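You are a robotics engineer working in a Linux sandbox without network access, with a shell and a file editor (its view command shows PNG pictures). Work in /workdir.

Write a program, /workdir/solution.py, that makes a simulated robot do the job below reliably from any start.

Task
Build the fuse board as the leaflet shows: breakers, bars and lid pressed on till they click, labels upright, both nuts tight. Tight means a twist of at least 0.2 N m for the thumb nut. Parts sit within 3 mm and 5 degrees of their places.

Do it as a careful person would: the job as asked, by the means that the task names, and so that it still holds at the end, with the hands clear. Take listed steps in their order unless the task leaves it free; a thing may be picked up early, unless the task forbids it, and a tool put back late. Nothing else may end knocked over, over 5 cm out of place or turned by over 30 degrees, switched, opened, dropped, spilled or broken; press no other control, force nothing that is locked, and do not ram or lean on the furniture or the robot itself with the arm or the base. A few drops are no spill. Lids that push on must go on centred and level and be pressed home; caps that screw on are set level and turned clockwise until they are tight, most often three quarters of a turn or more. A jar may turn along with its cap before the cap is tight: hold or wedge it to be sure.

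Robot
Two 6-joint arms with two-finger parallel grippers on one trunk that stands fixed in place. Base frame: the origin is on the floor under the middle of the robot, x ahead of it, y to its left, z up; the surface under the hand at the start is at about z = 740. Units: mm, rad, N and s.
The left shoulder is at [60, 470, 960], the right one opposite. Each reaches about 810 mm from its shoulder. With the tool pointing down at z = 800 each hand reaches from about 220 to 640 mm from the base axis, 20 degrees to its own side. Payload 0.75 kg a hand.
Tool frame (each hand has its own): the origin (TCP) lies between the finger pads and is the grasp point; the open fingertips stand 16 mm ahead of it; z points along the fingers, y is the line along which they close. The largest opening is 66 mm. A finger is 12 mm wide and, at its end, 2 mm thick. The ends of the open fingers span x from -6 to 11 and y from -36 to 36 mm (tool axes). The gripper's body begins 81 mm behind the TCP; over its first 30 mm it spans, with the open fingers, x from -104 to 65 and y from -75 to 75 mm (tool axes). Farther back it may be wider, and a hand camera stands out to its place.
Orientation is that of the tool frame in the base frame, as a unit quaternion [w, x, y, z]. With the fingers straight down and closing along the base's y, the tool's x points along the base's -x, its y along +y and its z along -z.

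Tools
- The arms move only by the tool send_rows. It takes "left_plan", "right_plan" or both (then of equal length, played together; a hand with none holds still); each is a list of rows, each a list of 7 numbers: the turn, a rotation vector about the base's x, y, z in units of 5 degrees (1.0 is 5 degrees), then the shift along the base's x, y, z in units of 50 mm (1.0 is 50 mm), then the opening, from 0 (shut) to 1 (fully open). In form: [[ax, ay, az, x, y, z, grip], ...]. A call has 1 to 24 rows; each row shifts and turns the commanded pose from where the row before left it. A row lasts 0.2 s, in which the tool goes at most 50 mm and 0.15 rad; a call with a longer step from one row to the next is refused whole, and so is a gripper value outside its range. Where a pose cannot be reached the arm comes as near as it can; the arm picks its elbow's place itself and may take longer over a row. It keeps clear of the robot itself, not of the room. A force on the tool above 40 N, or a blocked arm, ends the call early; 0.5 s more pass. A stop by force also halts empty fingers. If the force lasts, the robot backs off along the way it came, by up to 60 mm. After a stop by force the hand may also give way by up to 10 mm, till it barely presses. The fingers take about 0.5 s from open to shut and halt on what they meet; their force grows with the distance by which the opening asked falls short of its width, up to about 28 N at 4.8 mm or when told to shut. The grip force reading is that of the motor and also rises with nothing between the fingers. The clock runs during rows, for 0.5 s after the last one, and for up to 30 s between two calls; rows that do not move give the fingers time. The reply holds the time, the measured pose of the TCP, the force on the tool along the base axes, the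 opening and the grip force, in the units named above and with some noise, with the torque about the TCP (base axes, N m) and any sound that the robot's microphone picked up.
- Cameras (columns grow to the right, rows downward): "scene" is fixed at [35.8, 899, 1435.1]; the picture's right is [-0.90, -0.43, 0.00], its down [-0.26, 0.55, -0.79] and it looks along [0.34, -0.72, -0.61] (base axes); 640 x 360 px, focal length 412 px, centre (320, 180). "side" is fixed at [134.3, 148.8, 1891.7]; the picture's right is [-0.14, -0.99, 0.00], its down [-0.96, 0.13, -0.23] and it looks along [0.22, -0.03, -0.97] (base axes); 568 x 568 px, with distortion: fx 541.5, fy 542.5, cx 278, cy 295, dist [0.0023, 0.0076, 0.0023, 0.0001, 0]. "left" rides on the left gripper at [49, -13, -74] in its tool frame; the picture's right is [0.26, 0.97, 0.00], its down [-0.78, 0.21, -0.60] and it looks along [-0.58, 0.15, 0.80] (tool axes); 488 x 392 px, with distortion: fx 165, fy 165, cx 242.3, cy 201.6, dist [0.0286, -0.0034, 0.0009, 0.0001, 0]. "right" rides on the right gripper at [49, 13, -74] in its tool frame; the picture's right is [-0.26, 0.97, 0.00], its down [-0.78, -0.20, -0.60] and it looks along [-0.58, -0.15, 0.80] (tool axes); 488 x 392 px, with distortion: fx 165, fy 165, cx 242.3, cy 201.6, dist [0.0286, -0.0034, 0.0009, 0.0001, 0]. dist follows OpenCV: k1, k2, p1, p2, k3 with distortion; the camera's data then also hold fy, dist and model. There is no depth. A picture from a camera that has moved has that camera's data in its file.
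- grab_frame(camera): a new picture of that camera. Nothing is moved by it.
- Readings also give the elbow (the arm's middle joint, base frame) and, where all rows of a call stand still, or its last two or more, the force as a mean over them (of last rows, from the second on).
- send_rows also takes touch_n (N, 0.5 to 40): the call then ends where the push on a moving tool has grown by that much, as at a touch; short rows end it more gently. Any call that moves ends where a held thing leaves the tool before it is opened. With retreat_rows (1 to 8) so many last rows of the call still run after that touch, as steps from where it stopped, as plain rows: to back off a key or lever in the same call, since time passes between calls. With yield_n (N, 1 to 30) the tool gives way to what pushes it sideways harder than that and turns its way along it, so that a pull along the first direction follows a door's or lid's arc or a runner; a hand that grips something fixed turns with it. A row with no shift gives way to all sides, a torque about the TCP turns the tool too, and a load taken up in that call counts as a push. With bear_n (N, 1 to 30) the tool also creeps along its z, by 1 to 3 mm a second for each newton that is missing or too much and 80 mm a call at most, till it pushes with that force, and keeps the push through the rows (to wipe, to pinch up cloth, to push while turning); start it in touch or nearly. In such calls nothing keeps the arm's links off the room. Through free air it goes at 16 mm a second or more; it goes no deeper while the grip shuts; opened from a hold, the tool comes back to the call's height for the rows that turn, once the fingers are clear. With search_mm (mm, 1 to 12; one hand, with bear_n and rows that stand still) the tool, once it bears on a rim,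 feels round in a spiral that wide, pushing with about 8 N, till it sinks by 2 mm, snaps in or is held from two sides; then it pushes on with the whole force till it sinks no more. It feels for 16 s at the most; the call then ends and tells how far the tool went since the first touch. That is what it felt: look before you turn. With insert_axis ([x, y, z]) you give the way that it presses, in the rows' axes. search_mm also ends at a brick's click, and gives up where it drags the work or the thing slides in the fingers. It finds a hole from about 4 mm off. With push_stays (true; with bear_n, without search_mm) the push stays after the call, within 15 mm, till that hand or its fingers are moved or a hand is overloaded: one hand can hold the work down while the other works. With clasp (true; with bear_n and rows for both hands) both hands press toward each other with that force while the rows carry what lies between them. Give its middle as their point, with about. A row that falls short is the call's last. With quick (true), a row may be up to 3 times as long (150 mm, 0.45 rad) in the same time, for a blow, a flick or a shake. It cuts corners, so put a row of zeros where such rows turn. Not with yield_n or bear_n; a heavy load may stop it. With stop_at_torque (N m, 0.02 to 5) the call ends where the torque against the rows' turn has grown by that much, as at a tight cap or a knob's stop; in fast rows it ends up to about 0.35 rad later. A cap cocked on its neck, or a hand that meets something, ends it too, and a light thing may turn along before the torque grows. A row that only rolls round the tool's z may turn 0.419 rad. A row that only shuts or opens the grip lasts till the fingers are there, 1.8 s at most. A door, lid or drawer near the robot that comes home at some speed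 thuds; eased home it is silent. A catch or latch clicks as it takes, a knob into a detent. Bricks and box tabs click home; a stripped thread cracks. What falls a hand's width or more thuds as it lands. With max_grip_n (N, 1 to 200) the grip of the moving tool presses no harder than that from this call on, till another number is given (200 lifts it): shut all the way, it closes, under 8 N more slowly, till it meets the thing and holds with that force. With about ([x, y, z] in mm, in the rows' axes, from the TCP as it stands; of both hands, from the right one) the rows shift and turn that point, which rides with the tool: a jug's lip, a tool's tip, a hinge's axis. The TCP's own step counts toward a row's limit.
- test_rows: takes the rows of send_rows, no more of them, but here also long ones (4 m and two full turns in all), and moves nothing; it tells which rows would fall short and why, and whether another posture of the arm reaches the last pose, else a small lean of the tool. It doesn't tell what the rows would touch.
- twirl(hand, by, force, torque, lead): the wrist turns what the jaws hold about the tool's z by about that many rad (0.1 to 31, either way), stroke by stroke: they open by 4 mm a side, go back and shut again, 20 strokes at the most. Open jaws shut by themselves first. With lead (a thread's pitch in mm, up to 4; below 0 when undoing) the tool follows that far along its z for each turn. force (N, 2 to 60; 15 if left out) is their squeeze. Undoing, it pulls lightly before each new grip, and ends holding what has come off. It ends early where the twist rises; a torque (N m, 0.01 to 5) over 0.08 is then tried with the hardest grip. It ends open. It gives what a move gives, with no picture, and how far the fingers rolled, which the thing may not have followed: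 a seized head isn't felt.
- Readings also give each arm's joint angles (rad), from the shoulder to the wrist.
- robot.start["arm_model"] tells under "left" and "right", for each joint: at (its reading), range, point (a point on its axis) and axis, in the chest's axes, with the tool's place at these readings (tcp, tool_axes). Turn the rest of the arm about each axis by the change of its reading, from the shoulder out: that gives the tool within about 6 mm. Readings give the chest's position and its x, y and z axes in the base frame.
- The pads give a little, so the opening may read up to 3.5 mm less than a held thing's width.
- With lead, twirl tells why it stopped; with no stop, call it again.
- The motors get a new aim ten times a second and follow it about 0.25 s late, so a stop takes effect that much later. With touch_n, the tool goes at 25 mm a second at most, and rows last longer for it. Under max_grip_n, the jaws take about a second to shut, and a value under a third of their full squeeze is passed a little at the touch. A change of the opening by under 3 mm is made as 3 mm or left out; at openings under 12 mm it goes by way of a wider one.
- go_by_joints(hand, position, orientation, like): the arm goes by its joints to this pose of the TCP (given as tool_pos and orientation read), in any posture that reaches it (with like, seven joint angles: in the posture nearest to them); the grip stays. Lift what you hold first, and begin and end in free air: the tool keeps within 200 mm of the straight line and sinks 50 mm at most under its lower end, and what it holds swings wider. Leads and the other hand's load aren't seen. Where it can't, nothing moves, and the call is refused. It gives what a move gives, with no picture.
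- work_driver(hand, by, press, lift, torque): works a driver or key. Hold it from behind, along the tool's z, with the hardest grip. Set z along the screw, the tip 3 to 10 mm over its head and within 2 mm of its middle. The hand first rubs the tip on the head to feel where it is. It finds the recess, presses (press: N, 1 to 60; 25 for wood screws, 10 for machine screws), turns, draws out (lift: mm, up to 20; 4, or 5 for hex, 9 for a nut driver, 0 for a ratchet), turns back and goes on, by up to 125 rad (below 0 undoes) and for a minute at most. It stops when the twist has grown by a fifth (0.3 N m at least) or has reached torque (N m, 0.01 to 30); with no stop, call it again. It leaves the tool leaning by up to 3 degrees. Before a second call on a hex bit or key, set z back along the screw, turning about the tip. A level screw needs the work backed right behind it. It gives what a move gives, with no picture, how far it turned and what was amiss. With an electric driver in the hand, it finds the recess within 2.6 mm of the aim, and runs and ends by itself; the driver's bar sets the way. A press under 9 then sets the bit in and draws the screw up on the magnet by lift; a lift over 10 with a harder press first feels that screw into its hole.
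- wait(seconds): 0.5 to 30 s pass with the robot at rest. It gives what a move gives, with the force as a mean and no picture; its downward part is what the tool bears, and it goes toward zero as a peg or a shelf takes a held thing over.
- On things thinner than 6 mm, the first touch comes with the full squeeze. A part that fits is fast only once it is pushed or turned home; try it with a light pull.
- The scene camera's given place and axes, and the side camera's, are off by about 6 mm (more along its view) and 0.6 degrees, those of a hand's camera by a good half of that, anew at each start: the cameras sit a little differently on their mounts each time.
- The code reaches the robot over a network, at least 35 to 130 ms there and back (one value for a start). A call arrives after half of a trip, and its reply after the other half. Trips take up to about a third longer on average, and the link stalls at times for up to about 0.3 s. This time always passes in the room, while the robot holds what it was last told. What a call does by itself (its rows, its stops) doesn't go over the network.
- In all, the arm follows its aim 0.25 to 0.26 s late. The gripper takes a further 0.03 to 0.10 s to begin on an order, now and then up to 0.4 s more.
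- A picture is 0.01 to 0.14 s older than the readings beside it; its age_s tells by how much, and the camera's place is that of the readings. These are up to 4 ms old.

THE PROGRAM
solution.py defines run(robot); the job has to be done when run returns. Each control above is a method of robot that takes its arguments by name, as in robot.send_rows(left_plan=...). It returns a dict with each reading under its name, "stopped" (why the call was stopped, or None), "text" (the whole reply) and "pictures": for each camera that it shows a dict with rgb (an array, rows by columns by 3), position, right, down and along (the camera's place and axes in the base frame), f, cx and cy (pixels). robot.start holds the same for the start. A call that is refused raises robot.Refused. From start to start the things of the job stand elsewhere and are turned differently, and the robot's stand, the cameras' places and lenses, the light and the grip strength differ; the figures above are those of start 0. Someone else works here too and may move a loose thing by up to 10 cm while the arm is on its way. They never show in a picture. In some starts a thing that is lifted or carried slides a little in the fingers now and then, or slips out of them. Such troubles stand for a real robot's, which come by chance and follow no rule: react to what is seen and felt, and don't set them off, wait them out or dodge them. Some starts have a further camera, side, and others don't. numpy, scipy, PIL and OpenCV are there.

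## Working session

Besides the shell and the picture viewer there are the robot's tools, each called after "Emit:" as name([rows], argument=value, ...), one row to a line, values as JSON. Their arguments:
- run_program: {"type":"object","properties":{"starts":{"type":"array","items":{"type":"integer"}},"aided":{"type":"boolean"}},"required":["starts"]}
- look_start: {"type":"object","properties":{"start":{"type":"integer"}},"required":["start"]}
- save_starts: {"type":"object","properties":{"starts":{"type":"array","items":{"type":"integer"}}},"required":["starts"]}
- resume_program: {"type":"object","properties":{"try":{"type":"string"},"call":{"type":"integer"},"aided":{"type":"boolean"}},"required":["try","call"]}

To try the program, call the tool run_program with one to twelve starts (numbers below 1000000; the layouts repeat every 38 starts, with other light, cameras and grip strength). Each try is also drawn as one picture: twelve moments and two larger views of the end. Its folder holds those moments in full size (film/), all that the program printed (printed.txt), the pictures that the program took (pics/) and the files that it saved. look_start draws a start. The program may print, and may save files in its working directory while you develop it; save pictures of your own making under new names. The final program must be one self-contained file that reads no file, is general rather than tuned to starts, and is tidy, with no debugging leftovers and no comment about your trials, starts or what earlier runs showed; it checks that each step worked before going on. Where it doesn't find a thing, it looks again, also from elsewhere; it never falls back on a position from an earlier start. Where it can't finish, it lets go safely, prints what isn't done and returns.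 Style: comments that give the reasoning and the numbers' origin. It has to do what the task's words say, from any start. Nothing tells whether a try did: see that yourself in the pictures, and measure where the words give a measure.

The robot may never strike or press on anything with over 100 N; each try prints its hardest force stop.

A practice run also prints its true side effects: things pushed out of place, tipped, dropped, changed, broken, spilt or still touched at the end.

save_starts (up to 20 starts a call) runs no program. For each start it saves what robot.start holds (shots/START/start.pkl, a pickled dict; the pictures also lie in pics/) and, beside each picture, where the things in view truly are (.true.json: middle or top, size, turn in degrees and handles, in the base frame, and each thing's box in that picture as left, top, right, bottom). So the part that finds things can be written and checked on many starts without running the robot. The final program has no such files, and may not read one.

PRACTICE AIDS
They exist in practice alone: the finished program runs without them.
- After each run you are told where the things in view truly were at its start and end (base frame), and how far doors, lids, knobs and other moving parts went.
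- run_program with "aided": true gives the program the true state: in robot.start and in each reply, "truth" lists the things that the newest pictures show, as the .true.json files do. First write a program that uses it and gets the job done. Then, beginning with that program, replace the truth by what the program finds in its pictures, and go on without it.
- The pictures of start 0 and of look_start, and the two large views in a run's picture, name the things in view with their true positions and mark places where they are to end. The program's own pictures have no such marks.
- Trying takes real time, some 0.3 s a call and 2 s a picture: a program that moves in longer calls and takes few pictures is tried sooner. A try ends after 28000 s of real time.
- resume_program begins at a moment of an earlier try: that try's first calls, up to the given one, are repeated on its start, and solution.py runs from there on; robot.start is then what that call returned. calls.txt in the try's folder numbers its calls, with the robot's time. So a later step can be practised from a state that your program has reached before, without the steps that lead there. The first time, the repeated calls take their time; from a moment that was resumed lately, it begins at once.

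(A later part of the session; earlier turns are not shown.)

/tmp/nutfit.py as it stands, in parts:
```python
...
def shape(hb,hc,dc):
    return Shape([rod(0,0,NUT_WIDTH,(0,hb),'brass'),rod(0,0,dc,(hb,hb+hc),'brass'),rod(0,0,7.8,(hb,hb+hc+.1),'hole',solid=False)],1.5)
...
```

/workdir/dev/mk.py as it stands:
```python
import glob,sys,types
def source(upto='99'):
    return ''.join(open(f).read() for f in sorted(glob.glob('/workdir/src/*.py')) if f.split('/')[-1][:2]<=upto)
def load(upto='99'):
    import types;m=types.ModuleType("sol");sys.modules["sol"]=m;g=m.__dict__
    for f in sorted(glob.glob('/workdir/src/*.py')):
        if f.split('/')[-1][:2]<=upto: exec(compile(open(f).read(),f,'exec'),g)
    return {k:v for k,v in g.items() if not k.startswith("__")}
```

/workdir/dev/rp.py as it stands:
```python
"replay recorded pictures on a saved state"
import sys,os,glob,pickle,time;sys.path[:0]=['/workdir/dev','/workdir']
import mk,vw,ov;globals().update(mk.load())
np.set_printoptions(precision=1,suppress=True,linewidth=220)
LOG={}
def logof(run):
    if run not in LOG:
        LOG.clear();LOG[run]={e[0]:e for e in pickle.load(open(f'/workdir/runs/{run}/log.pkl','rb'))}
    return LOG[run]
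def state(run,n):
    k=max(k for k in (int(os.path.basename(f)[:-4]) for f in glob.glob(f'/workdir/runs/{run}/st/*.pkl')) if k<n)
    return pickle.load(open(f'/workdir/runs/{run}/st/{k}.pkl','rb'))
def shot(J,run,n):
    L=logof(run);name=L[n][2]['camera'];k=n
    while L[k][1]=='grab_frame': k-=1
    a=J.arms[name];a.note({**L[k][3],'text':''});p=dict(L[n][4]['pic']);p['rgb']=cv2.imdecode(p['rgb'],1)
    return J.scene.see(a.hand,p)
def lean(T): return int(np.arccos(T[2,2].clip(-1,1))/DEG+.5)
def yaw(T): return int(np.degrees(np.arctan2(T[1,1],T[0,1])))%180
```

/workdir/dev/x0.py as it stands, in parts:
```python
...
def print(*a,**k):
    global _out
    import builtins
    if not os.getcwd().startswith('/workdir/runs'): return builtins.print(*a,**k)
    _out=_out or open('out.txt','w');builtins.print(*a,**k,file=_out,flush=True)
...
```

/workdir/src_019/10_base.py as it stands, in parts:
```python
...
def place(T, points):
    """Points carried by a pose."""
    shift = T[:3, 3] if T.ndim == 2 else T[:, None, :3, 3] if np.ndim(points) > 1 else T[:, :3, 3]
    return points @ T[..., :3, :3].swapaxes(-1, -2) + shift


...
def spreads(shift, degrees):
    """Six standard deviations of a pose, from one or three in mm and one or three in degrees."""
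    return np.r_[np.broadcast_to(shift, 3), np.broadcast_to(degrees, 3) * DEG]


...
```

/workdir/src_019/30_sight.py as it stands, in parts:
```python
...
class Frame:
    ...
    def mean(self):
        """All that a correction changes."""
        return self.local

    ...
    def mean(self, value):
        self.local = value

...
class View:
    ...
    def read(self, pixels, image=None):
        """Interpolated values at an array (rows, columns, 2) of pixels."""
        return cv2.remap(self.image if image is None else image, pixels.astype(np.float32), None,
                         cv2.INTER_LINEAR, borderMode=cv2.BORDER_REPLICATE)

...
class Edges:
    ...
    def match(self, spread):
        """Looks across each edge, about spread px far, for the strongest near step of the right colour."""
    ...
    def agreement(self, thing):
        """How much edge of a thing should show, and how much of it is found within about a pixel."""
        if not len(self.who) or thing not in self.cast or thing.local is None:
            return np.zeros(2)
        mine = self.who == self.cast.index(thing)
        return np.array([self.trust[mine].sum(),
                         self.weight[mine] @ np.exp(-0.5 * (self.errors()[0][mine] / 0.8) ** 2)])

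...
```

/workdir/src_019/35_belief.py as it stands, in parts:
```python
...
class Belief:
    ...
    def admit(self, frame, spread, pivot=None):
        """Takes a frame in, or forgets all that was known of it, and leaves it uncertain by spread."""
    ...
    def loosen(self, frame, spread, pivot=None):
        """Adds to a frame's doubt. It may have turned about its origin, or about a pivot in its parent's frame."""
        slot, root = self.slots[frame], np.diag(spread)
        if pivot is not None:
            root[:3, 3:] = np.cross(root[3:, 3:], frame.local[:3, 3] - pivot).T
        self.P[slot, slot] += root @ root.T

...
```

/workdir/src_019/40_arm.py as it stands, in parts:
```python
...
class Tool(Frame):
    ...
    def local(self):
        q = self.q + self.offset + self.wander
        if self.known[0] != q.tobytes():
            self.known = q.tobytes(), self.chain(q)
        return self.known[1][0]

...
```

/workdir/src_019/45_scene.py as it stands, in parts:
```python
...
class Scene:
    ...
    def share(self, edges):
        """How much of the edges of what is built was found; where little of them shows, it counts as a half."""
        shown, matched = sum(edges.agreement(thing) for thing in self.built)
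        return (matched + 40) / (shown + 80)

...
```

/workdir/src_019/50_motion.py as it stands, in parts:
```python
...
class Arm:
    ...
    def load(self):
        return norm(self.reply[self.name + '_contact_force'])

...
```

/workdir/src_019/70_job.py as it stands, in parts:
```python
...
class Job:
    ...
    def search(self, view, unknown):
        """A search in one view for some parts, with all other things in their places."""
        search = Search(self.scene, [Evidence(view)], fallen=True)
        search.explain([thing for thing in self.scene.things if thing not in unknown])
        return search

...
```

```bash
cd /workdir; for r in runs/018_* runs/019_*; do echo "$r: "; awk '/==/{k=$3} /heard: snap/{f=1;next} f&&/part/{match($0,/part \[[^]]*\]/); printf "%s %s; ", k, substr($0,RSTART+5,RLENGTH-5); f=0} f&&!/part/{printf "%s thumb; ",k; f=0}' $r/out.txt; echo; done | cut -c1-400
```

```text
runs/018_start200: 
neutral [-1.2 -0.5 -3.4]; earth [ 0.6 -0.6  0.3]; main [-0.3  0.3  0.5]; trip [-0.3  0.8  0.4]; orange [-0.1  1.6 -0.2]; blue thumb; blue [-0.3  0.8 -0.3]; green [0.2 0.2 0.7]; green [-0.6  2.3 -0.4]; blank [-0.4 -0.5  0.1]; comb thumb; nut thumb; lid [-0.6 -1.   1.6]; 
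runs/018_start201: 
neutral [ 0.3  0.5 -2. ]; earth [-0.5 -1.  -0.5]; main [0.4 1.1 2.1]; trip [-0.3  1.2  1.6]; orange [ 0.8 -1.1  0.2]; blue [ 0.1 -1.8 -0.1]; blue [ 1.6 -0.1  0.4]; green [ 0.  -2.1  0.6]; green [ 0.7 -0.9  0.5]; blank [ 0.9 -0.7 -0.1]; comb thumb; lid [-0.   1.1  1. ]; 
runs/018_start202: 
neutral [ 0.9  1.4 -1.4]; earth [-0.6  0.9  0.8]; main [-0.6  0.6  0.8]; trip [-0.1  0.9  0.3]; orange [0.4 1.5 0.5]; blue [-0.2  1.7  0.2]; blue [ 0.7  1.9 -0.1]; green [0.8 0.7 1.6]; green [1.2 1.1 0.3]; blank [0.  1.8 1.2]; comb thumb; lid [-1.7  1.7  1.1]; 
runs/018_start203: 
neutral [ 0.9 -0.5  0.5]; earth [-1.   0.9 -1. ]; main [-0.3  0.6  0.1]; trip [-0.3  0.7  0.8]; orange [0.1 0.  0.7]; blue [-0.6  0.3 -0. ]; blue [-0.   0.3  0.5]; green [1.1 1.3 0.6]; green thumb; blank thumb; comb thumb; lid [-0.1  0.7  1.7]; 
runs/018_start204: 
neutral [ 2.   1.3 -1.7]; earth [ 1.3  0.2 -1.2]; main [-0.5  0.6  1. ]; trip [0.2 1.7 1.5]; orange [0.  0.8 1.7]; blue [-0.4  1.5  0.8]; blue [0.  1.5 1.5]; green [0.1 0.6 1.7]; green thumb; blank [ 1.   1.1 -0.5]; comb thumb; lid thumb; 
runs/018_start205: 
neutral [ 0.4  0.4 -2. ]; earth [0.7 0.3 0.8]; main [ 0.3 -0.5  1.4]; trip [0.3 0.7 0.4]; orange [0.3 1.9 0.8]; blue [-1.   2.1  1.7]; blue [-0.2  0.5  1.2]; green [ 0.7 -0.   1.2]; green [ 0.2 -1.8  0.4]; blank [0.2 0.7 0.2]; 
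runs/018_start206: 
neutral [ 0.7  1.6 -1.8]; earth [0.6 1.1 1.7]; main [-0.2  0.9  1.8]; trip [-0.4  1.4  0.7]; orange [-0.1  1.5  1.1]; blue [-0.5  1.3  2. ]; blue [-0.6  1.8  1.2]; green [ 0.7 -1.2  0.2]; green [ 0.4 -2.2  0.3]; blank [ 0.6 -1.2 -0.8]; comb thumb; 
runs/018_start207: 
neutral [0.2 0.1 0.7]; earth [0.8 0.4 1.1]; main [-0.2  0.9  0.5]; trip [0.3 0.3 0.6]; orange [-0.5  2.4 -0.2]; blue [-0.3  2.3 -0.9]; blue [-0.9  2.4  2.1]; green [-0.6  1.5  0.7]; green [ 1.6 -2.7  0.5]; blank [ 0.8 -0.5  0.3]; comb thumb; 
runs/019_start208: 
neutral [-1.1  1.4 -1. ]; earth [ 0.1  0.6 -0.9]; main [-0.1  1.   1.2]; trip [ 1.1  1.  -0.4]; orange [ 0.3 -0.1  0.7]; blue [0.3 1.  1.8]; blue [-1.2  2.2  1.3]; green [ 0.9 -0.8  0.5]; green [ 1.2 -0.8  0.4]; blank [1.6 0.6 0. ]; comb thumb; 
runs/019_start209: 
neutral [-1.4  0.4 -2.6]; earth thumb; main [-0.2  1.4  0.1]; trip [0.  0.2 0.3]; orange [0.3 1.  0.3]; blue [ 0.3  0.7 -0. ]; blue [-0.2  1.8 -1.2]; green [-0.1  0.2 -0.3]; green [ 0.3  2.5 -0.4]; blank [-0.4  0.9  0.4]; comb thumb; lid [-0.5 -1.2  0.9]; 
runs/019_start210: 
neutral [-1.8  0.1 -2.9]; earth [-1.1  1.  -0.4]; main [-0.1  0.6  1.8]; trip thumb; orange [-0.   1.7  0.9]; blue [0.6 2.5 1.2]; blue [-0.1  2.   0.8]; green [ 1.  -1.2  0.4]; green [ 1.2 -0.   0.8]; blank [0.6 0.9 0.2]; comb thumb; lid [0.8 0.7 1.4]; 
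runs/019_start211: 
neutral [-0.7 -0.1 -2.7]; earth [0.7 0.3 0.6]; main [-0.1  0.8  1.2]; trip thumb; orange [-0.4  0.1  0.1]; blue [-0.6  1.2  0.2]; blue [-0.7  1.4  0.6]; green [0.7 0.4 1.8]; green [ 1.4 -1.7 -0.2]; blank [ 0.7  0.6 -0.1]; comb thumb; lid [-0.1 -0.5  1.8]; 
runs/019_start212: 
neutral [-0.8  1.2 -1.5]; earth [0.6 1.2 1.5]; main [-0.4 -0.4  2.5]; trip thumb; orange [-0.4  1.8  0.7]; blue [-0.4  1.1  1.9]; blue [-0.1  1.5  1.4]; green thumb; green [1.5 1.1 1. ]; blank [1.5 2.7 1.2]; comb thumb; lid [0.1 0.5 0.6]; 
runs/019_start213: 
neutral [-0.2  1.  -2.3]; earth [ 1.1  0.6 -0.8]; main [0.1 0.3 0.9]; trip [0.2 0.4 0.6]; orange [-0.   1.1  0.4]; blue [-0.5  0.8  2.3]; blue [-0.7  0.2  1.5]; green thumb; green [0.6 0.1 0.4]; blank [ 0.3 -1.3  0.6]; comb thumb; lid [-1.1  0.7  1.1]; 
runs/019_start214: 
neutral [ 0.4  0.5 -1.8]; earth [1.  0.9 1.2]; main [-0.1  0.5  1. ]; trip [0.1 0.8 0.2]; orange [0.1 1.2 1.4]; blue [-0.2  1.2  1.7]; blue [-0.2  1.5  1.1]; green [ 1.3  0.7 -0.1]; green [ 1.4 -1.7 -0.5]; blank [ 1.2  0.5 -0.5]; comb thumb; 
runs/019_start215: 
neutral thumb; earth [-0.8 -0.4 -1.4]; main [-0.3  1.1 -0.2]; trip [0.4 1.5 0.6]; orange [-0.   1.6  0.2]; blue thumb; blue [0.3 0.1 0.8]; green [ 1.5 -0.8  0.6]; green [ 1.1 -1.6 -0.2]; blank [ 1.  -0.2  0.3]; comb thumb; sleeve [ 0.7 -0.   0.3]; 
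```

```bash
cd /workdir; cat > /tmp/t3.py <<'E'
import sys;sys.path[:0]=['/workdir/dev']
from rp import *
import re
for run in sorted(os.path.basename(f) for f in glob.glob('/workdir/runs/01[89]_*')):
    out=open(f'/workdir/runs/{run}/out.txt').read()
    row=[]
    for key in ('comb','cover','lid'):
        m=re.findall(r'^ *(\d+) == %s'%key,out,re.M)
        if not m: continue
        J=state(run,int(m[0])+1);S=J.scene
        print(run,key.ljust(6),np.array([(p.local[:3,3]-p.seat.local[:3,3])[1] for p in S.parts if p.kind in MODULES and p.seat is not None]),flush=True)
E
./py /tmp/t3.py; grep -h heard runs/01[89]*/out.txt | sed 's/.*>>//' | sort | uniq -c
```

```text
018_start200 comb   [-0.4 -0.1  0.1  1.8 -1.3  0.4  0.2  0. ]
018_start200 cover  [-0.1  0.2  0.2  1.9 -1.2  0.3  0.2  0.3]
018_start200 lid    [ 0.   0.4  0.2  1.8 -1.2  0.3  0.1  0.5]
018_start201 comb   [-0.1 -0.7 -0.7 -1.4 -1.5 -1.4 -1.3  0. ]
018_start201 cover  [ 0.1 -0.5 -0.8 -1.4 -1.5 -0.9 -0.8 -0.9]
018_start201 lid    [ 0.  -0.5 -1.  -1.3 -1.6 -1.  -1.2 -1. ]
018_start202 comb   [0.3 0.1 1.6 0.8 0.2 1.5 0.4 0. ]
018_start202 cover  [0.1 0.2 1.2 1.6 0.8 2.1 1.7 1.6]
018_start202 lid    [0.  0.2 1.7 1.3 0.3 2.1 1.3 1.5]
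018_start203 comb   [-0.   0.2 -1.6 -0.2 -0.7 -1.2  1.   0. ]
018_start203 cover  [-0.   0.2 -1.5  0.1 -0.6 -1.1  1.1  0.8]
018_start203 lid    [-0.   0.3 -1.6  0.1 -0.7 -1.1  1.1  0.7]
018_start204 comb   [ 0.2 -0.5  0.4  0.5 -0.1  1.7 -0.   0. ]
018_start204 cover  [ 0.1 -0.4  0.4  0.4 -0.   0.1 -0.2  0.1]
018_start204 lid    [ 0.1 -0.4  0.4  0.4 -0.1  0.1 -0.2  0.1]
018_start205 comb   [-0.3  0.7  2.3  0.4 -2.  -1.  -0.   0. ]
018_start206 comb   [ 0.  -0.5  1.3 -0.  -1.2 -0.3 -0.7  0. ]
018_start207 comb   [-0.  -0.3  0.2 -0.  -0.7 -0.9  0.7  0. ]
018_start207 cover  [ 0.   0.   0.4 -0.1 -0.7 -0.7 -0.2 -1. ]
018_start207 lid    [-0.   0.   0.3 -0.5 -0.9 -0.8 -0.4 -1. ]
019_start208 comb   [-0.4 -1.4 -1.4 -0.9 -1.4 -0.1 -1.3  0. ]
019_start208 cover  [-0.4 -1.4 -1.2 -0.2 -0.9  0.1 -0.4 -0.2]
019_start208 lid    [-0.4 -1.4 -1.3 -0.1 -1.1  0.1 -0.4 -0.2]
019_start209 comb   [ 0.3 -0.9 -1.   1.2 -0.3 -0.2  0.1  0. ]
019_start209 cover  [ 0.2 -0.7 -0.7  1.1 -0.1  0.   0.1 -0.2]
019_start209 lid    [ 0.3 -0.7 -0.8  1.  -0.2 -0.2 -0.1 -0.2]
019_start210 comb   [ 0.3 -1.7 -1.1 -0.2  1.  -0.8 -0.   0. ]
019_start210 cover  [ 0.2 -1.8 -1.2 -0.   0.6 -0.4  0.1 -0.1]
019_start210 lid    [ 0.2 -1.8 -1.3 -0.   0.5 -0.4  0.1 -0.1]
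019_start211 comb   [ 0.6 -1.1 -1.  -0.  -0.6  0.1  0.5  0. ]
019_start211 cover  [ 0.4 -1.5 -1.1  0.2 -0.5 -0.5 -0.4 -0.3]
019_start211 lid    [ 0.3 -1.5 -1.2  0.4 -0.6 -0.5 -0.5 -0.3]
019_start212 comb   [ 0.2  1.2 -0.   0.3 -0.6 -0.1  0.4  0. ]
019_start212 cover  [ 0.5  0.5 -0.1  0.5 -0.2 -0.4 -0.1  0.1]
019_start212 lid    [ 0.5  0.4 -0.1  0.6 -0.3 -0.7 -0.2  0.1]
019_start213 comb   [-0.3 -0.6 -0.4  0.9 -0.4 -0.3 -0.7  0. ]
019_start213 cover  [-0.2 -0.5 -0.3  1.1 -0.1 -0.  -0.4 -0.7]
019_start213 lid    [-0.2 -0.4 -0.4  1.1 -0.1 -0.1 -0.3 -0.7]
019_start214 comb   [ 0.  -0.7  1.6  0.5  0.1 -0.1  0.4  0. ]
019_start214 cover  [ 0.2 -0.2  1.6  1.1  1.   0.4  1.4  0.2]
019_start215 comb   [-0.1 -0.2  3.2  1.6  0.9 -1.1  0.8  0. ]
019_start215 cover  [-0.  -0.2  3.   1.9  0.2 -0.7 -0.4 -0.8]
019_start215 lid    [-0.  -0.2  2.9  1.8  0.3 -0.7 -0.5 -0.7]
      5  ['heard: pop']
      1  ['heard: snap', 'stopped in row 4 (left hand): the force on the tool passed its limit at 40 N (the readings are from after the stop); the commanded']
      1  ['heard: snap', 'stopped in row 5 (left hand): the force on the tool passed its limit at 40 N (the readings are from after the stop); the commanded']
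    185  ['heard: snap']
      2  ['heard: thud']
```

```bash
cd /workdir; cat > /tmp/t4.py <<'E'
import re,glob,numpy as np
np.set_printoptions(precision=2,suppress=True)
M={'main','trip','orange','blue','green','blank'}
rows=[]
for f in sorted(glob.glob('/workdir/runs/01[789]_*/out.txt')):
    kind=None;last=None;hand=None;L=open(f).read().split('\n');snap=False
    for l in L:
        m=re.match(r' *\d+ == (\w+)',l)
        if m: kind=m[1]
        m=re.search(r'pick (\w+) (left|right) .*lean \d+ > (\d+)',l)
        if m: hand=m[2];lean=int(m[3])
        if kind not in M: continue
        m=re.search(r'part \[([^\]]*)\]',l)
        if 'heard: snap' in l: snap=True;continue
        if m:
            v=np.array(m[1].split(),float)
            if 'line' in l and not snap: last=v
            if snap: rows.append((hand,kind,lean,last,v))
        snap=False
for h in ('left','right'):
    for k in (None,'main','trip','orange','blue','green','blank'):
        r=[x for x in rows if x[0]==h and (k is None or x[1]==k)]
        if r: print(h,k,len(r),'lean %.0f'%np.mean([x[2] for x in r]),'before',np.mean([x[3] for x in r],0),np.std([x[3] for x in r],0),'at snap',np.mean([x[4] for x in r],0),np.std([x[4] for x in r],0))
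E
./py /tmp/t4.py
```

```text
left None 80 lean 21 before [ 0.32 -0.28  5.72] [0.45 0.61 1.4 ] at snap [-0.11  1.05  0.79] [0.41 0.72 0.76]
left main 16 lean 12 before [ 0.23 -0.17  5.95] [0.29 0.37 0.73] at snap [-0.16  0.61  1.04] [0.25 0.49 0.73]
left trip 13 lean 19 before [ 0.53 -0.12  5.33] [0.32 0.56 1.37] at snap [0.09 0.89 0.58] [0.39 0.44 0.5 ]
left orange 15 lean 18 before [ 0.43 -0.32  5.73] [0.23 0.6  0.86] at snap [-0.    1.21  0.61] [0.26 0.71 0.52]
left blue 27 lean 25 before [ 0.21 -0.44  5.97] [0.55 0.69 1.53] at snap [-0.31  1.32  0.94] [0.41 0.69 0.88]
left green 8 lean 31 before [ 0.46 -0.1   4.49] [0.57 0.73 1.3 ] at snap [0.14 1.12 0.55] [0.55 0.86 0.83]
left blank 1 lean 15 before [-0.3 -0.3 10.1] [0. 0. 0.] at snap [-0.4 -0.5  0.1] [0. 0. 0.]
right None 38 lean 55 before [1.14 0.39 6.3 ] [1.   0.8  1.22] at snap [ 0.86 -0.29  0.3 ] [0.5  1.26 0.51]
right orange 1 lean 45 before [0.8 0.5 6.6] [0. 0. 0.] at snap [ 0.8 -1.1  0.2] [0. 0. 0.]
right blue 3 lean 50 before [2.2 0.5 6.3] [1.36 0.79 1.07] at snap [ 0.8  -0.    0.07] [0.62 1.51 0.24]
right green 20 lean 51 before [1.32 0.4  5.98] [0.83 0.72 1.48] at snap [ 0.97 -0.79  0.44] [0.44 1.11 0.48]
right blank 14 lean 62 before [0.68 0.35 6.73] [0.9  0.93 0.58] at snap [0.71 0.42 0.17] [0.54 1.08 0.56]
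```

```bash
cd /workdir; cat > /tmp/t5.py <<'E'
import sys;sys.path[:0]=['/workdir/dev']
from rp import *
import re
def measure(run,ns):
    for n in ns:
        J=state(run,n);S=J.scene
        J.in_hand=None
        ms=[p for p in S.parts if p.seat is not None and (p.kind in MODULES or p.kind in('comb','neutral','earth'))]
        for p in ms: J.belief.loosen(p,spreads((0.7,2,0.3),(2,0.5,1.5)))
        e=shot(J,run,n)
        print(run,n,'share %.2f'%S.share(e))
        print('   ',' '.join('%s y%.1f r%.1f w%.1f (%d/%d)'%(p.kind[:3],place(p.local,p.shape.middle)[1]-place(p.seat.local,p.shape.middle)[1],*(gap(p.seat.local,p.local)[[3,5]]/DEG),*e.agreement(p)[::-1]) for p in ms),flush=True)
for a in sys.argv[1:]:
    run,ns=a.split(':');measure(run,[int(n) for n in ns.split(',')])
E
grep " look" runs/019_start212/out.txt | awk '$1>490{printf "%s ",$1}'; echo;grep "==" runs/019_start212/out.txt | awk '$1>400{printf "%s %s; ",$1,$3}'; echo; grep " look" runs/018_start202/out.txt | awk '$1>440{printf "%s ",$1}'; echo; grep "==" runs/018_start202/out.txt | awk '$1>400{printf "%s %s; ",$1,$3}'; echo;  grep " look" runs/018_start200/out.txt | awk '$1>440{printf "%s ",$1}'; echo
```

```text
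496 498 503 514 519 521 525 529 531 533 543 548 550 557 560 566 568 575 577 580 586 588 592 596 598 604 606 614 616 627 638 666 671 673 678 687 689 697 699 707 709 733 753 783 793 798 800 
426 green; 464 green; 488 blank; 511 comb; 541 sleeve; 557 sleeve; 577 cover; 596 nut; 663 nut; 790 lid; 
445 447 453 459 465 467 472 481 487 489 493 497 499 501 510 515 517 524 527 532 534 539 547 549 552 561 563 565 570 572 577 581 583 589 591 599 601 612 623 647 654 660 662 668 674 680 682 686 690 695 699 704 709 713 717 720 727 732 734 743 746 763 781 807 819 824 826 837 842 844 846 
402 green; 422 green; 443 blank; 478 comb; 508 sleeve; 524 sleeve; 549 cover; 581 nut; 644 nut; 816 lid; 835 slide; 
444 449 456 462 464 469 479 484 491 497 499 504 509 512 518 524 526 530 538 546 548 555 562 569 575 577 581 583 586 590 592 599 606 608 615 617 620 627 629 636 639 644 646 650 655 660 664 666 668 673 675 680 684 686 688 694 696 704 706 717 728 755 760 762 771 774 795 797 814 839 860 865 867 
```

```bash
cd /workdir; ./py /tmp/t5.py 019_start212:503,519,529,533,548,550,566,568,592,596,604,697 018_start202:465,467,472,493,497,499,515,534,577,581 018_start200:462,464,524,526,590,592 019_start215:576,584,586 2>&1 | cut -c1-330
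```

```text
019_start212 503 share 0.38
    neu y0.6 r-0.5 w-0.6 (0/0) ear y0.1 r0.4 w0.9 (19/131) mai y0.2 r0.0 w-0.0 (0/0) tri y2.3 r-1.7 w0.0 (0/1) ora y0.4 r-0.7 w0.1 (0/1) blu y0.6 r-0.6 w0.1 (0/10) blu y0.0 r-1.0 w0.1 (0/2) gre y0.6 r-0.1 w-0.1 (0/14) gre y-2.4 r0.1 w1.2 (16/129)
019_start212 519 share 0.77
    neu y-2.1 r-0.3 w-0.3 (12/20) ear y0.3 r2.8 w1.8 (152/196) mai y0.6 r-2.7 w-0.0 (172/219) tri y0.8 r-3.6 w0.1 (247/309) ora y0.3 r-0.3 w0.5 (115/148) blu y1.9 r0.4 w0.1 (117/158) blu y1.4 r-0.2 w-0.2 (119/150) gre y1.5 r-2.2 w0.0 (104/135) gre y1.9 r-2.2 w0.1 (114/134) bla y0.6 r-2.4 w0.4 (50/64)
019_start212 529 share 0.78
    neu y0.5 r-1.5 w0.1 (41/58) ear y0.3 r2.6 w1.7 (155/192) mai y1.3 r0.9 w0.6 (173/228) tri y1.1 r-3.1 w0.1 (255/310) ora y0.0 r-0.8 w0.6 (120/170) blu y0.7 r1.4 w0.2 (135/159) blu y0.7 r-0.0 w-0.5 (122/145) gre y0.3 r-0.4 w0.2 (114/142) gre y1.2 r0.2 w0.1 (113/143) bla y0.2 r-2.1 w0.6 (44/66)
019_start212 533 share 0.74
    neu y0.6 r-0.5 w-0.6 (0/0) ear y1.0 r-0.4 w1.3 (19/25) mai y0.9 r0.7 w0.4 (84/118) tri y2.5 r-0.6 w0.2 (137/196) ora y0.4 r-0.0 w0.0 (106/142) blu y0.7 r1.4 w0.0 (139/165) blu y0.7 r0.4 w0.1 (120/146) gre y0.4 r-0.6 w0.1 (117/146) gre y1.0 r0.0 w0.3 (117/143) bla y-0.0 r-2.8 w0.5 (58/70)
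019_start212 548 share 0.74
    neu y0.2 r2.1 w0.2 (111/140) ear y-0.5 r2.0 w1.2 (148/204) mai y0.5 r-0.1 w0.3 (221/263) tri y0.6 r-1.1 w0.0 (186/222) ora y0.2 r0.6 w0.2 (130/151) blu y0.9 r1.3 w0.1 (60/67) blu y0.7 r1.1 w0.1 (116/136) gre y-0.2 r-0.5 w-0.5 (7/8) gre y1.0 r-1.4 w0.2 (0/0) bla y1.0 r-1.4 w0.3 (0/0) com y-0.3 r-0.0 w0.5 (110/285)
019_start212 550 share 0.74
    neu y0.1 r2.1 w0.1 (119/149) ear y-0.6 r1.9 w1.1 (152/216) mai y0.8 r0.4 w0.2 (238/281) tri y0.5 r-1.2 w0.1 (190/228) ora y0.2 r0.6 w0.1 (125/148) blu y0.9 r1.6 w-0.1 (29/32) blu y0.7 r1.1 w-0.0 (99/109) gre y-0.3 r-0.4 w-0.2 (5/5) gre y1.1 r-1.4 w0.2 (0/0) bla y1.0 r-1.4 w0.3 (0/0) com y-0.6 r-0.7 w0.8 (92/254)
019_start212 566 share 0.76
    neu y1.3 r-1.0 w-0.7 (93/123) ear y0.5 r-1.8 w0.5 (121/148) mai y-0.4 r-0.0 w0.0 (116/136) tri y-0.9 r-1.1 w-0.1 (123/142) ora y-0.7 r-0.7 w0.7 (88/101) blu y-0.4 r-1.2 w0.7 (90/103) blu y-1.0 r-1.6 w1.3 (93/104) gre y0.2 r-1.9 w0.0 (97/113) gre y-0.1 r-1.8 w0.4 (97/116) bla y2.7 r-1.0 w-4.1 (47/114) com y0.3 r-0.0 w-0.0 (23
019_start212 568 share 0.75
    neu y1.4 r-0.7 w-0.5 (101/145) ear y0.4 r-1.5 w0.1 (116/145) mai y-0.5 r1.1 w-0.2 (7/7) tri y2.7 r-3.0 w1.3 (51/85) ora y-0.7 r-0.6 w0.4 (106/123) blu y-0.2 r-0.9 w0.2 (107/124) blu y-0.7 r-1.3 w0.8 (107/126) gre y-0.0 r-2.1 w0.3 (116/132) gre y-0.0 r-1.8 w-0.0 (121/140) bla y0.3 r-1.1 w0.3 (82/132) com y0.0 r0.1 w-0.0 (286/
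019_start212 592 share 0.32
    neu y0.5 r-0.8 w-0.3 (1/169) ear y2.8 r1.1 w0.2 (0/121) mai y0.4 r0.1 w0.1 (0/0) tri y0.5 r-0.8 w-0.5 (5/23) ora y0.1 r-0.9 w0.2 (65/98) blu y1.1 r0.9 w0.4 (104/159) blu y-0.1 r-2.1 w0.2 (116/163) gre y0.7 r-1.5 w-0.5 (93/164) gre y1.1 r0.7 w-0.7 (26/63) bla y0.9 r-1.2 w0.3 (0/11) com y0.9 r0.3 w0.5 (21/178)
019_start212 596 share 0.41
    neu y-1.3 r1.4 w-1.1 (5/77) ear y-0.5 r1.2 w1.4 (4/145) mai y0.4 r0.1 w0.1 (0/0) tri y0.7 r-1.2 w0.0 (43/60) ora y0.6 r-1.2 w0.0 (122/159) blu y0.6 r-0.9 w0.6 (125/184) blu y0.1 r-3.0 w-0.1 (123/154) gre y1.1 r-1.4 w-0.9 (101/148) gre y1.8 r0.6 w-0.0 (102/144) bla y1.3 r-1.8 w0.5 (18/36) com y1.1 r0.6 w0.0 (34/266)
019_start212 604 share 0.74
    neu y0.6 r-0.3 w-0.6 (0/0) ear y0.1 r1.4 w0.9 (0/0) mai y1.4 r-0.3 w0.3 (40/86) tri y1.2 r-1.3 w-0.1 (54/64) ora y0.6 r-1.0 w0.1 (34/41) blu y1.0 r-0.0 w-0.2 (31/34) blu y0.8 r-1.1 w0.2 (27/32) gre y1.0 r-1.8 w-0.3 (25/34) gre y-0.5 r-0.5 w-0.6 (27/37) bla y1.1 r-1.4 w0.5 (16/20) com y0.6 r0.1 w-0.0 (0/0)
019_start212 697 share 0.74
    neu y0.6 r-0.3 w-0.6 (0/0) ear y0.1 r1.4 w0.9 (0/0) mai y0.4 r0.1 w0.0 (0/0) tri y1.8 r-2.0 w0.1 (0/0) ora y0.2 r-0.5 w0.1 (0/0) blu y0.6 r-0.1 w0.2 (3/4) blu y0.3 r-0.8 w0.1 (0/0) gre y1.7 r-1.8 w-0.2 (27/29) gre y0.9 r-1.4 w0.9 (50/58) bla y1.0 r-1.6 w0.2 (24/27) com y0.6 r0.1 w-0.0 (0/0)
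018_start202 465 share 0.35
    neu y0.7 r-0.4 w-1.1 (0/74) ear y1.0 r-0.6 w0.5 (101/161) mai y0.3 r-0.0 w-0.2 (0/59) tri y0.2 r-0.2 w-0.1 (0/53) ora y1.6 r0.0 w-0.3 (0/56) blu y1.1 r-0.4 w0.1 (0/71) blu y0.7 r-0.7 w0.0 (0/78) gre y1.9 r-0.4 w-0.4 (101/177) gre y1.2 r-0.5 w0.1 (0/70)
018_start202 467 share 0.32
    neu y0.7 r-0.4 w-1.1 (0/46) ear y1.2 r-0.1 w0.7 (31/128) mai y-0.6 r0.9 w-0.5 (1/33) tri y-0.5 r-1.4 w-0.2 (6/25) ora y2.4 r-0.7 w-0.3 (1/46) blu y1.1 r-0.4 w0.1 (0/33) blu y0.4 r-0.6 w0.1 (1/43) gre y-2.2 r4.7 w1.6 (16/213) gre y0.4 r0.0 w-0.0 (0/84)
018_start202 472 share 0.40
    neu y0.7 r-0.4 w-1.1 (0/5) ear y0.5 r-0.3 w0.9 (44/109) mai y0.2 r0.0 w-0.2 (0/12) tri y-0.1 r0.1 w-0.0 (0/10) ora y1.8 r-0.1 w-0.3 (0/10) blu y1.1 r-0.4 w0.1 (0/4) blu y0.7 r-0.7 w0.0 (0/16) gre y-0.7 r2.0 w-0.5 (10/172) gre y0.5 r-0.1 w-0.0 (0/68)
018_start202 493 share 0.75
    neu y0.7 r-0.4 w-1.1 (0/0) ear y0.6 r-0.7 w1.2 (22/30) mai y-0.4 r-1.1 w-0.3 (108/145) tri y0.3 r0.2 w-0.1 (152/200) ora y0.6 r0.6 w0.0 (107/147) blu y1.2 r1.1 w-0.1 (127/156) blu y0.9 r0.9 w-0.2 (115/143) gre y1.7 r1.4 w-0.3 (112/144) gre y1.8 r0.9 w-0.5 (105/140) bla y1.4 r-1.4 w0.3 (37/44)
018_start202 497 share 0.80
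    neu y-2.2 r0.5 w-0.9 (2/2) ear y-0.4 r2.4 w1.9 (133/166) mai y-0.0 r-0.6 w-0.3 (183/214) tri y0.2 r0.0 w-0.0 (201/239) ora y0.8 r0.5 w-0.5 (118/159) blu y1.2 r0.9 w0.0 (143/164) blu y1.0 r1.0 w-0.2 (132/152) gre y2.1 r1.3 w-0.4 (127/148) gre y1.8 r0.5 w-0.3 (123/141) bla y1.4 r-0.8 w0.1 (56/62)
018_start202 499 share 0.69
    neu y0.7 r-0.4 w-1.1 (0/0) ear y0.1 r0.5 w1.0 (0/0) mai y0.2 r0.9 w1.1 (85/114) tri y0.3 r0.0 w-1.0 (99/130) ora y1.8 r0.8 w-0.5 (62/92) blu y1.0 r-0.3 w0.2 (27/37) blu y0.6 r-1.1 w-0.6 (58/76) gre y2.5 r0.4 w0.6 (73/106) gre y1.4 r-0.5 w-0.5 (11/17) bla y2.2 r-0.7 w0.3 (76/117)
018_start202 515 share 0.74
    neu y0.1 r2.5 w-0.5 (129/148) ear y0.1 r0.6 w1.1 (0/0) mai y0.6 r0.2 w-0.5 (234/282) tri y0.4 r0.4 w0.0 (103/126) ora y1.8 r-0.6 w-0.5 (0/0) blu y1.4 r0.4 w0.0 (0/0) blu y1.0 r-0.0 w-0.0 (0/0) gre y1.8 r0.6 w-0.1 (0/0) gre y1.5 r0.5 w-0.1 (0/0) bla y2.1 r-0.8 w0.3 (0/0) com y-0.4 r-0.2 w-0.1 (62/190)
018_start202 534 share 0.83
    neu y1.4 r-1.0 w-1.3 (112/143) ear y0.1 r-1.7 w0.6 (130/154) mai y-0.1 r-0.3 w-0.1 (151/164) tri y0.2 r-0.1 w-0.1 (104/118) ora y1.4 r0.2 w-0.6 (56/60) blu y1.1 r-1.1 w0.3 (72/75) blu y0.4 r-1.5 w0.4 (73/77) gre y1.4 r-1.3 w0.1 (72/78) gre y1.1 r-1.0 w0.3 (78/82) bla y2.2 r-1.1 w0.1 (41/51) com y-0.0 r0.0 w0.0 (0/0)
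018_start202 577 share 0.37
    neu y1.1 r-1.2 w-0.7 (1/160) ear y0.1 r0.4 w1.0 (0/95) mai y0.2 r-0.1 w-0.2 (0/2) tri y0.3 r-0.3 w-0.0 (23/44) ora y0.6 r-0.7 w0.0 (83/113) blu y1.4 r0.6 w0.2 (113/158) blu y0.4 r-1.2 w-0.0 (125/159) gre y2.2 r0.8 w0.5 (24/43) gre y2.2 r1.6 w-0.1 (94/152) bla y2.0 r-0.8 w0.2 (0/5) com y1.1 r-0.3 w0.3 (22/209)
018_start202 581 share 0.43
    neu y-1.1 r1.2 w-1.8 (8/93) ear y1.3 r-0.8 w1.5 (3/146) mai y0.2 r-0.1 w-0.2 (0/0) tri y0.4 r0.3 w-0.2 (48/62) ora y1.3 r0.6 w0.1 (107/142) blu y1.4 r0.4 w0.5 (119/153) blu y0.0 r-2.0 w-0.0 (123/153) gre y2.4 r0.9 w-0.4 (91/129) gre y2.3 r0.9 w-0.3 (129/207) bla y2.2 r-1.3 w0.3 (12/21) com y1.4 r-0.5 w0.5 (53/253)
018_start200 462 share 0.75
    neu y0.6 r-0.5 w-0.5 (0/0) ear y0.9 r0.5 w0.3 (42/57) mai y0.0 r-1.1 w-0.1 (113/128) tri y0.4 r-1.7 w-0.2 (119/137) ora y1.0 r-1.6 w0.4 (74/96) blu y2.6 r-0.4 w-0.7 (84/102) blu y1.1 r-1.4 w0.3 (70/80) gre y-1.2 r-0.2 w-1.3 (36/153)
018_start200 464 share 0.78
    neu y0.6 r-0.5 w-0.5 (0/0) ear y0.5 r-0.1 w0.7 (47/64) mai y-0.1 r-0.8 w-0.0 (146/164) tri y0.4 r-1.4 w0.1 (148/170) ora y0.7 r-1.9 w0.7 (100/119) blu y2.1 r-1.0 w0.1 (105/115) blu y0.9 r-2.2 w0.9 (93/108) gre y-0.6 r-3.2 w-1.9 (83/206)
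018_start200 524 share 0.68
    neu y0.6 r-0.5 w-0.5 (0/0) ear y3.2 r0.4 w0.7 (4/31) mai y0.3 r0.1 w0.5 (94/109) tri y0.4 r-0.8 w-0.1 (93/105) ora y2.0 r-0.3 w0.0 (62/70) blu y2.8 r0.1 w-0.3 (63/70) blu y0.6 r-0.8 w0.2 (53/66) gre y-2.1 r1.2 w-0.4 (33/145) gre y1.1 r-1.2 w-0.5 (35/96)
018_start200 526 share 0.75
    neu y0.6 r-0.5 w-0.5 (0/0) ear y1.1 r0.1 w0.4 (35/48) mai y-0.1 r-0.8 w0.1 (116/133) tri y0.5 r-1.1 w0.1 (125/144) ora y0.6 r-1.9 w0.7 (87/104) blu y2.1 r-0.7 w0.0 (84/93) blu y0.7 r-1.7 w0.7 (76/87) gre y-2.8 r-4.1 w-2.1 (53/197) gre y1.0 r-1.8 w-0.2 (115/132)
018_start200 590 share 0.85
    neu y-0.4 r-2.9 w-1.9 (113/145) ear y0.0 r2.1 w2.3 (103/129) mai y0.4 r-0.8 w-0.0 (221/251) tri y0.9 r-0.5 w-0.1 (240/269) ora y0.7 r-0.8 w0.5 (130/152) blu y2.1 r0.0 w0.2 (127/144) blu y1.4 r-1.2 w-0.3 (132/152) gre y1.1 r-0.6 w-0.4 (121/140) gre y1.3 r-0.0 w-0.1 (116/130) bla y-1.1 r1.2 w-0.3 (58/68)
018_start200 592 share 0.78
    neu y0.8 r-0.7 w-0.3 (57/76) ear y0.2 r0.9 w1.5 (120/165) mai y0.0 r-0.6 w-0.0 (0/0) tri y0.2 r-0.6 w-0.2 (4/5) ora y1.5 r-0.6 w0.3 (58/68) blu y2.1 r-0.8 w0.2 (165/219) blu y1.3 r-1.4 w0.2 (128/150) gre y1.1 r-1.5 w-0.2 (138/173) gre y0.9 r-1.5 w-0.1 (128/159) bla y-0.3 r1.4 w-0.6 (69/88)
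019_start215 576 share 0.76
    neu y0.3 r2.7 w1.2 (160/195) ear y0.4 r1.9 w0.9 (0/0) mai y0.6 r-0.2 w0.1 (208/243) tri y0.8 r0.1 w0.1 (84/96) ora y2.4 r0.8 w0.1 (0/0) blu y1.9 r0.0 w-0.0 (0/0) blu y1.7 r-2.2 w-0.0 (0/0) gre y-0.5 r-0.2 w-0.4 (0/0) gre y1.1 r-2.2 w0.0 (0/0) bla y-0.5 r-0.6 w-0.1 (0/0) com y0.5 r1.3 w0.4 (24/95)
019_start215 584 share 0.79
    neu y0.3 r-1.7 w-0.6 (130/165) ear y0.2 r-1.3 w0.1 (131/160) mai y-0.1 r-0.8 w0.2 (168/195) tri y0.2 r-0.6 w-0.2 (145/175) ora y2.2 r1.3 w-0.1 (93/116) blu y1.3 r-1.0 w-0.1 (117/132) blu y-0.8 r-0.5 w0.1 (109/126) gre y-0.6 r-2.1 w-0.6 (105/122) gre y-1.0 r-1.8 w0.0 (113/131) bla y-0.4 r-1.2 w-0.4 (74/89) com y0.4 r0.3 w-0.0
019_start215 586 share 0.78
    neu y0.7 r-1.5 w-0.5 (132/183) ear y0.3 r-1.6 w0.2 (145/177) mai y0.2 r-0.6 w-0.2 (134/156) tri y0.3 r-0.3 w-0.2 (162/198) ora y2.3 r1.4 w0.0 (105/129) blu y1.4 r-0.8 w0.0 (126/146) blu y-0.9 r-0.6 w0.1 (121/137) gre y-0.5 r-2.1 w-0.6 (120/138) gre y-0.8 r-1.6 w0.0 (127/143) bla y-0.1 r-0.9 w-0.4 (89/106) com y0.8 r0.5 w0.2 
```

```bash
cd /workdir; cat > /tmp/t6.py <<'E'
import sys;sys.path[:0]=['/workdir/dev']
from rp import *
import re
M=set(MODULES);res=[]
for run in sys.argv[1:]:
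    out=open(f'/workdir/runs/{run}/out.txt').read()
    kind=None;last=None;snap=False;rows=[];row=None
    for l in out.split('\n'):
        m=re.match(r' *\d+ == (\w+)',l)
        if m:
            kind=m[1]
            if kind in M: rows.append([kind,None,None,None,None])
        m=re.search(r'pick (\w+) (left|right) .*lean \d+ > (\d+)',l)
        if m: hand=m[2]
        if kind not in M: continue
        m=re.search(r'part \[([^\]]*)\]',l)
        if 'heard: snap' in l: snap=True;continue
        if m:
            v=np.array(m[1].split(),float)
            if 'line' in l and not snap: last=v;rows[-1][1:3]=hand,v[1]
            if snap: rows[-1][3]=v[1]
        snap=False
    a=int(re.findall(r'^ *(\d+) == comb',out,re.M)[0]);b=re.findall(r'^ *(\d+) == sleeve',out,re.M)
    if not b: continue
    b=int(b[0]);ys=[]
    for n in [int(n) for n in re.findall(r'^ *(\d+) +look',out,re.M) if a<int(n)<=b][-3:]:
        J=state(run,b+1);S=J.scene
        ms=[p for p in S.parts if p.seat is not None and p.kind in MODULES]
        ms.sort(key=lambda p:-p.seat.local[1,3])
        for p in ms: p.local=p.seat.local;J.belief.admit(p,spreads((0.5,1.5,0.3),(0.7,0.3,1)))
        e=shot(J,run,n)
        ys.append([(place(p.local,Z*60)[1]-p.seat.local[1,3]) if e.agreement(p)[1]>max(50,0.65*e.agreement(p)[0]) else np.nan for p in ms])
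    ys=np.array(ys);y=np.nanmedian(ys,0)
    print(run,' '.join('%s%s %4.1f/%4s/%4.1f |'%(r[0][:2],r[1][0].upper(),r[2],r[3],v) for r,v in zip(rows,y)),flush=True)
    res+=[(r[1]=='left',r[2],np.nan if r[3] is None else r[3],v) for r,v in zip(rows,y)]
pickle.dump(res,open('/tmp/res%s.pkl'%sys.argv[1][:3],'wb'))
E
(./py /tmp/t6.py $(ls runs | grep ^018_) 2>/dev/null &  ./py /tmp/t6.py $(ls runs | grep ^019_) 2>/dev/null; wait); cat > /tmp/t7.py <<'E'
import pickle,numpy as np
r=np.array(pickle.load(open('/tmp/res018.pkl','rb'))+pickle.load(open('/tmp/res019.pkl','rb')),float)
r=r[np.isfinite(r).all(1)]
for h in (1,0):
    q=r[r[:,0]==h];print('left' if h else 'right',len(q),q.mean(0).round(2),q.std(0).round(2))
    for cols in ([1],[2],[1,2]):
        A=np.c_[np.ones(len(q)),q[:,cols]];c=np.linalg.lstsq(A,q[:,3],rcond=None)[0];print(cols,c.round(2),(q[:,3]-A@c).std().round(2))
E
./py /tmp/t7.py
```

```text
019_start208 maL -0.1/ 1.0/ 0.1 | trL  0.4/ 1.0/-0.3 | orL -1.1/-0.1/-0.1 | blL -0.6/ 1.0/-0.1 | blL  0.2/ 2.2/ 0.5 | grR  1.3/-0.8/ 1.2 | grR -0.3/-0.8/ 1.1 | blR -0.1/ 0.6/ 0.8 |
018_start200 maL -0.6/ 0.3/ 1.0 | trL -0.4/ 0.8/ 1.3 | orL -0.9/ 1.6/ 1.4 | blL  0.7/None/ 2.0 | blL -0.5/ 0.8/ 2.2 | grL -1.1/ 0.2/ 1.2 | grL -0.5/ 2.3/ 1.5 | blL -0.3/-0.5/-1.3 |
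019_start209 maL  0.3/ 1.4/ 1.0 | trL -0.6/ 0.2/ 0.0 | orL -0.1/ 1.0/ 0.2 | blL  0.0/ 0.7/ 0.8 | blL  0.4/ 1.8/ 1.3 | grL -1.0/ 0.2/ 1.5 | grL  0.2/ 2.5/ 1.7 | blR  0.5/ 0.9/-0.4 |
018_start201 maL -0.7/ 1.1/ 0.7 | trL -0.4/ 1.2/ 0.3 | orR  0.5/-1.1/-0.2 | blR -0.2/-1.8/-0.0 | blR  0.1/-0.1/ 0.1 | grR -0.6/-2.1/ 0.3 | grR -0.6/-0.9/ 0.7 | blR -1.6/-0.7/-0.1 |
019_start210 maL  0.5/ 0.6/ 0.5 | trL -0.8/None/ 0.9 | orL -0.6/ 1.7/ 0.7 | blL -0.0/ 2.5/ 0.6 | blL -0.1/ 2.0/ 0.1 | grR  1.2/-1.2/ 0.2 | grR  0.6/-0.0/ 0.5 | blR  0.9/ 0.9/ 0.6 |
018_start202 maL -0.2/ 0.6/ 0.1 | trL -0.8/ 0.9/ 0.4 | orL  0.3/ 1.5/ 0.5 | blL -1.0/ 1.7/ 0.7 | blR  1.6/ 1.9/ 1.1 | grR  0.4/ 0.7/ 1.5 | grR  0.6/ 1.1/ 1.7 | blR  0.8/ 1.8/ 1.8 |
019_start211 maL -0.2/ 0.8/ 0.3 | trL -0.0/None/ 0.9 | orL -1.1/ 0.1/-0.1 | blL -1.0/ 1.2/ 0.4 | blL -0.4/ 1.4/ 0.5 | grL -0.4/ 0.4/ 1.1 | grR -0.5/-1.7/ 1.5 | blR  0.8/ 0.6/-0.3 |
018_start203 maL -0.6/ 0.6/ 0.4 | trL  0.2/ 0.7/ 1.1 | orL -0.6/ 0.0/ 1.3 | blL -0.9/ 0.3/ 1.1 | blL -0.6/ 0.3/ 1.4 | grL  0.7/ 1.3/ 1.6 | grL -1.0/None/ 2.5 | blL  0.0/None/ nan |
019_start212 maL -0.1/-0.4/ 2.1 | trL -0.5/None/ 2.5 | orL -0.4/ 1.8/ 0.2 | blL -1.0/ 1.1/ 0.4 | blL -0.8/ 1.5/-0.0 | grL -0.4/None/ 0.2 | grR  1.4/ 1.1/ 0.8 | blR  0.6/ 2.7/ nan |
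018_start204 maL -0.0/ 0.6/ 0.8 | trL  0.8/ 1.7/ 1.6 | orL -0.3/ 0.8/ 1.7 | blL -0.2/ 1.5/ 1.0 | blL -0.3/ 1.5/-0.3 | grL  1.1/ 0.6/-0.0 | grR  1.5/None/ 0.1 | blR  1.5/ 1.1/ 0.5 |
019_start213 maL -0.5/ 0.3/ 0.0 | trL -0.3/ 0.4/ 0.5 | orL -1.0/ 1.1/ 1.1 | blL -0.2/ 0.8/ 0.7 | blL -1.0/ 0.2/ 1.1 | grL -0.4/None/ 1.6 | grR  1.2/ 0.1/ 1.1 | blR -0.2/-1.3/-0.6 |
018_start206 maL  0.5/ 0.9/ 0.6 | trL -0.9/ 1.4/ 0.4 | orL  0.2/ 1.5/ 1.0 | blL -1.1/ 1.3/ 0.2 | blL -0.5/ 1.8/ 0.1 | grR  0.3/-1.2/ 0.5 | grR -0.3/-2.2/ 0.7 | blR -1.4/-1.2/-0.5 |
019_start214 maL -0.0/ 0.5/ 0.3 | trL -0.3/ 0.8/ 0.6 | orL -0.4/ 1.2/ 1.2 | blL -0.9/ 1.2/ 1.1 | blL -0.7/ 1.5/ 0.9 | grR  0.8/ 0.7/ 0.2 | grR  0.0/-1.7/ 0.1 | blR -0.1/ 0.5/-0.0 |
018_start207 maL -0.3/ 0.9/ 0.7 | trL  1.0/ 0.3/ 0.9 | orL  0.9/ 2.4/ 1.6 | blL  2.4/ 2.3/ 1.1 | blL -1.0/ 2.4/ 0.8 | grL  0.2/ 1.5/ 1.0 | grR -0.8/-2.7/-0.2 | blR  0.9/-0.5/-0.7 |
019_start215 maL -0.1/ 1.1/ 0.9 | trL -0.3/ 1.5/ 1.3 | orL  0.7/ 1.6/ 1.7 | blL  1.0/None/ 1.7 | blL -0.7/ 0.1/-0.5 | grR  0.8/-0.8/-0.7 | grR  1.4/-1.6/-0.0 | blR  0.5/-0.2/ 0.0 |
left 75 [ 1.   -0.26  1.05  0.72] [0.   0.63 0.7  0.64]
[1] [0.77 0.17] 0.63
[2] [0.53 0.18] 0.63
[1, 2] [0.6  0.13 0.15] 0.62
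right 34 [ 0.    0.34 -0.37  0.38] [0.   0.8  1.19 0.68]
[1] [0.32 0.18] 0.67
[2] [0.46 0.21] 0.64
[1, 2] [0.45 0.02 0.2 ] 0.64
```

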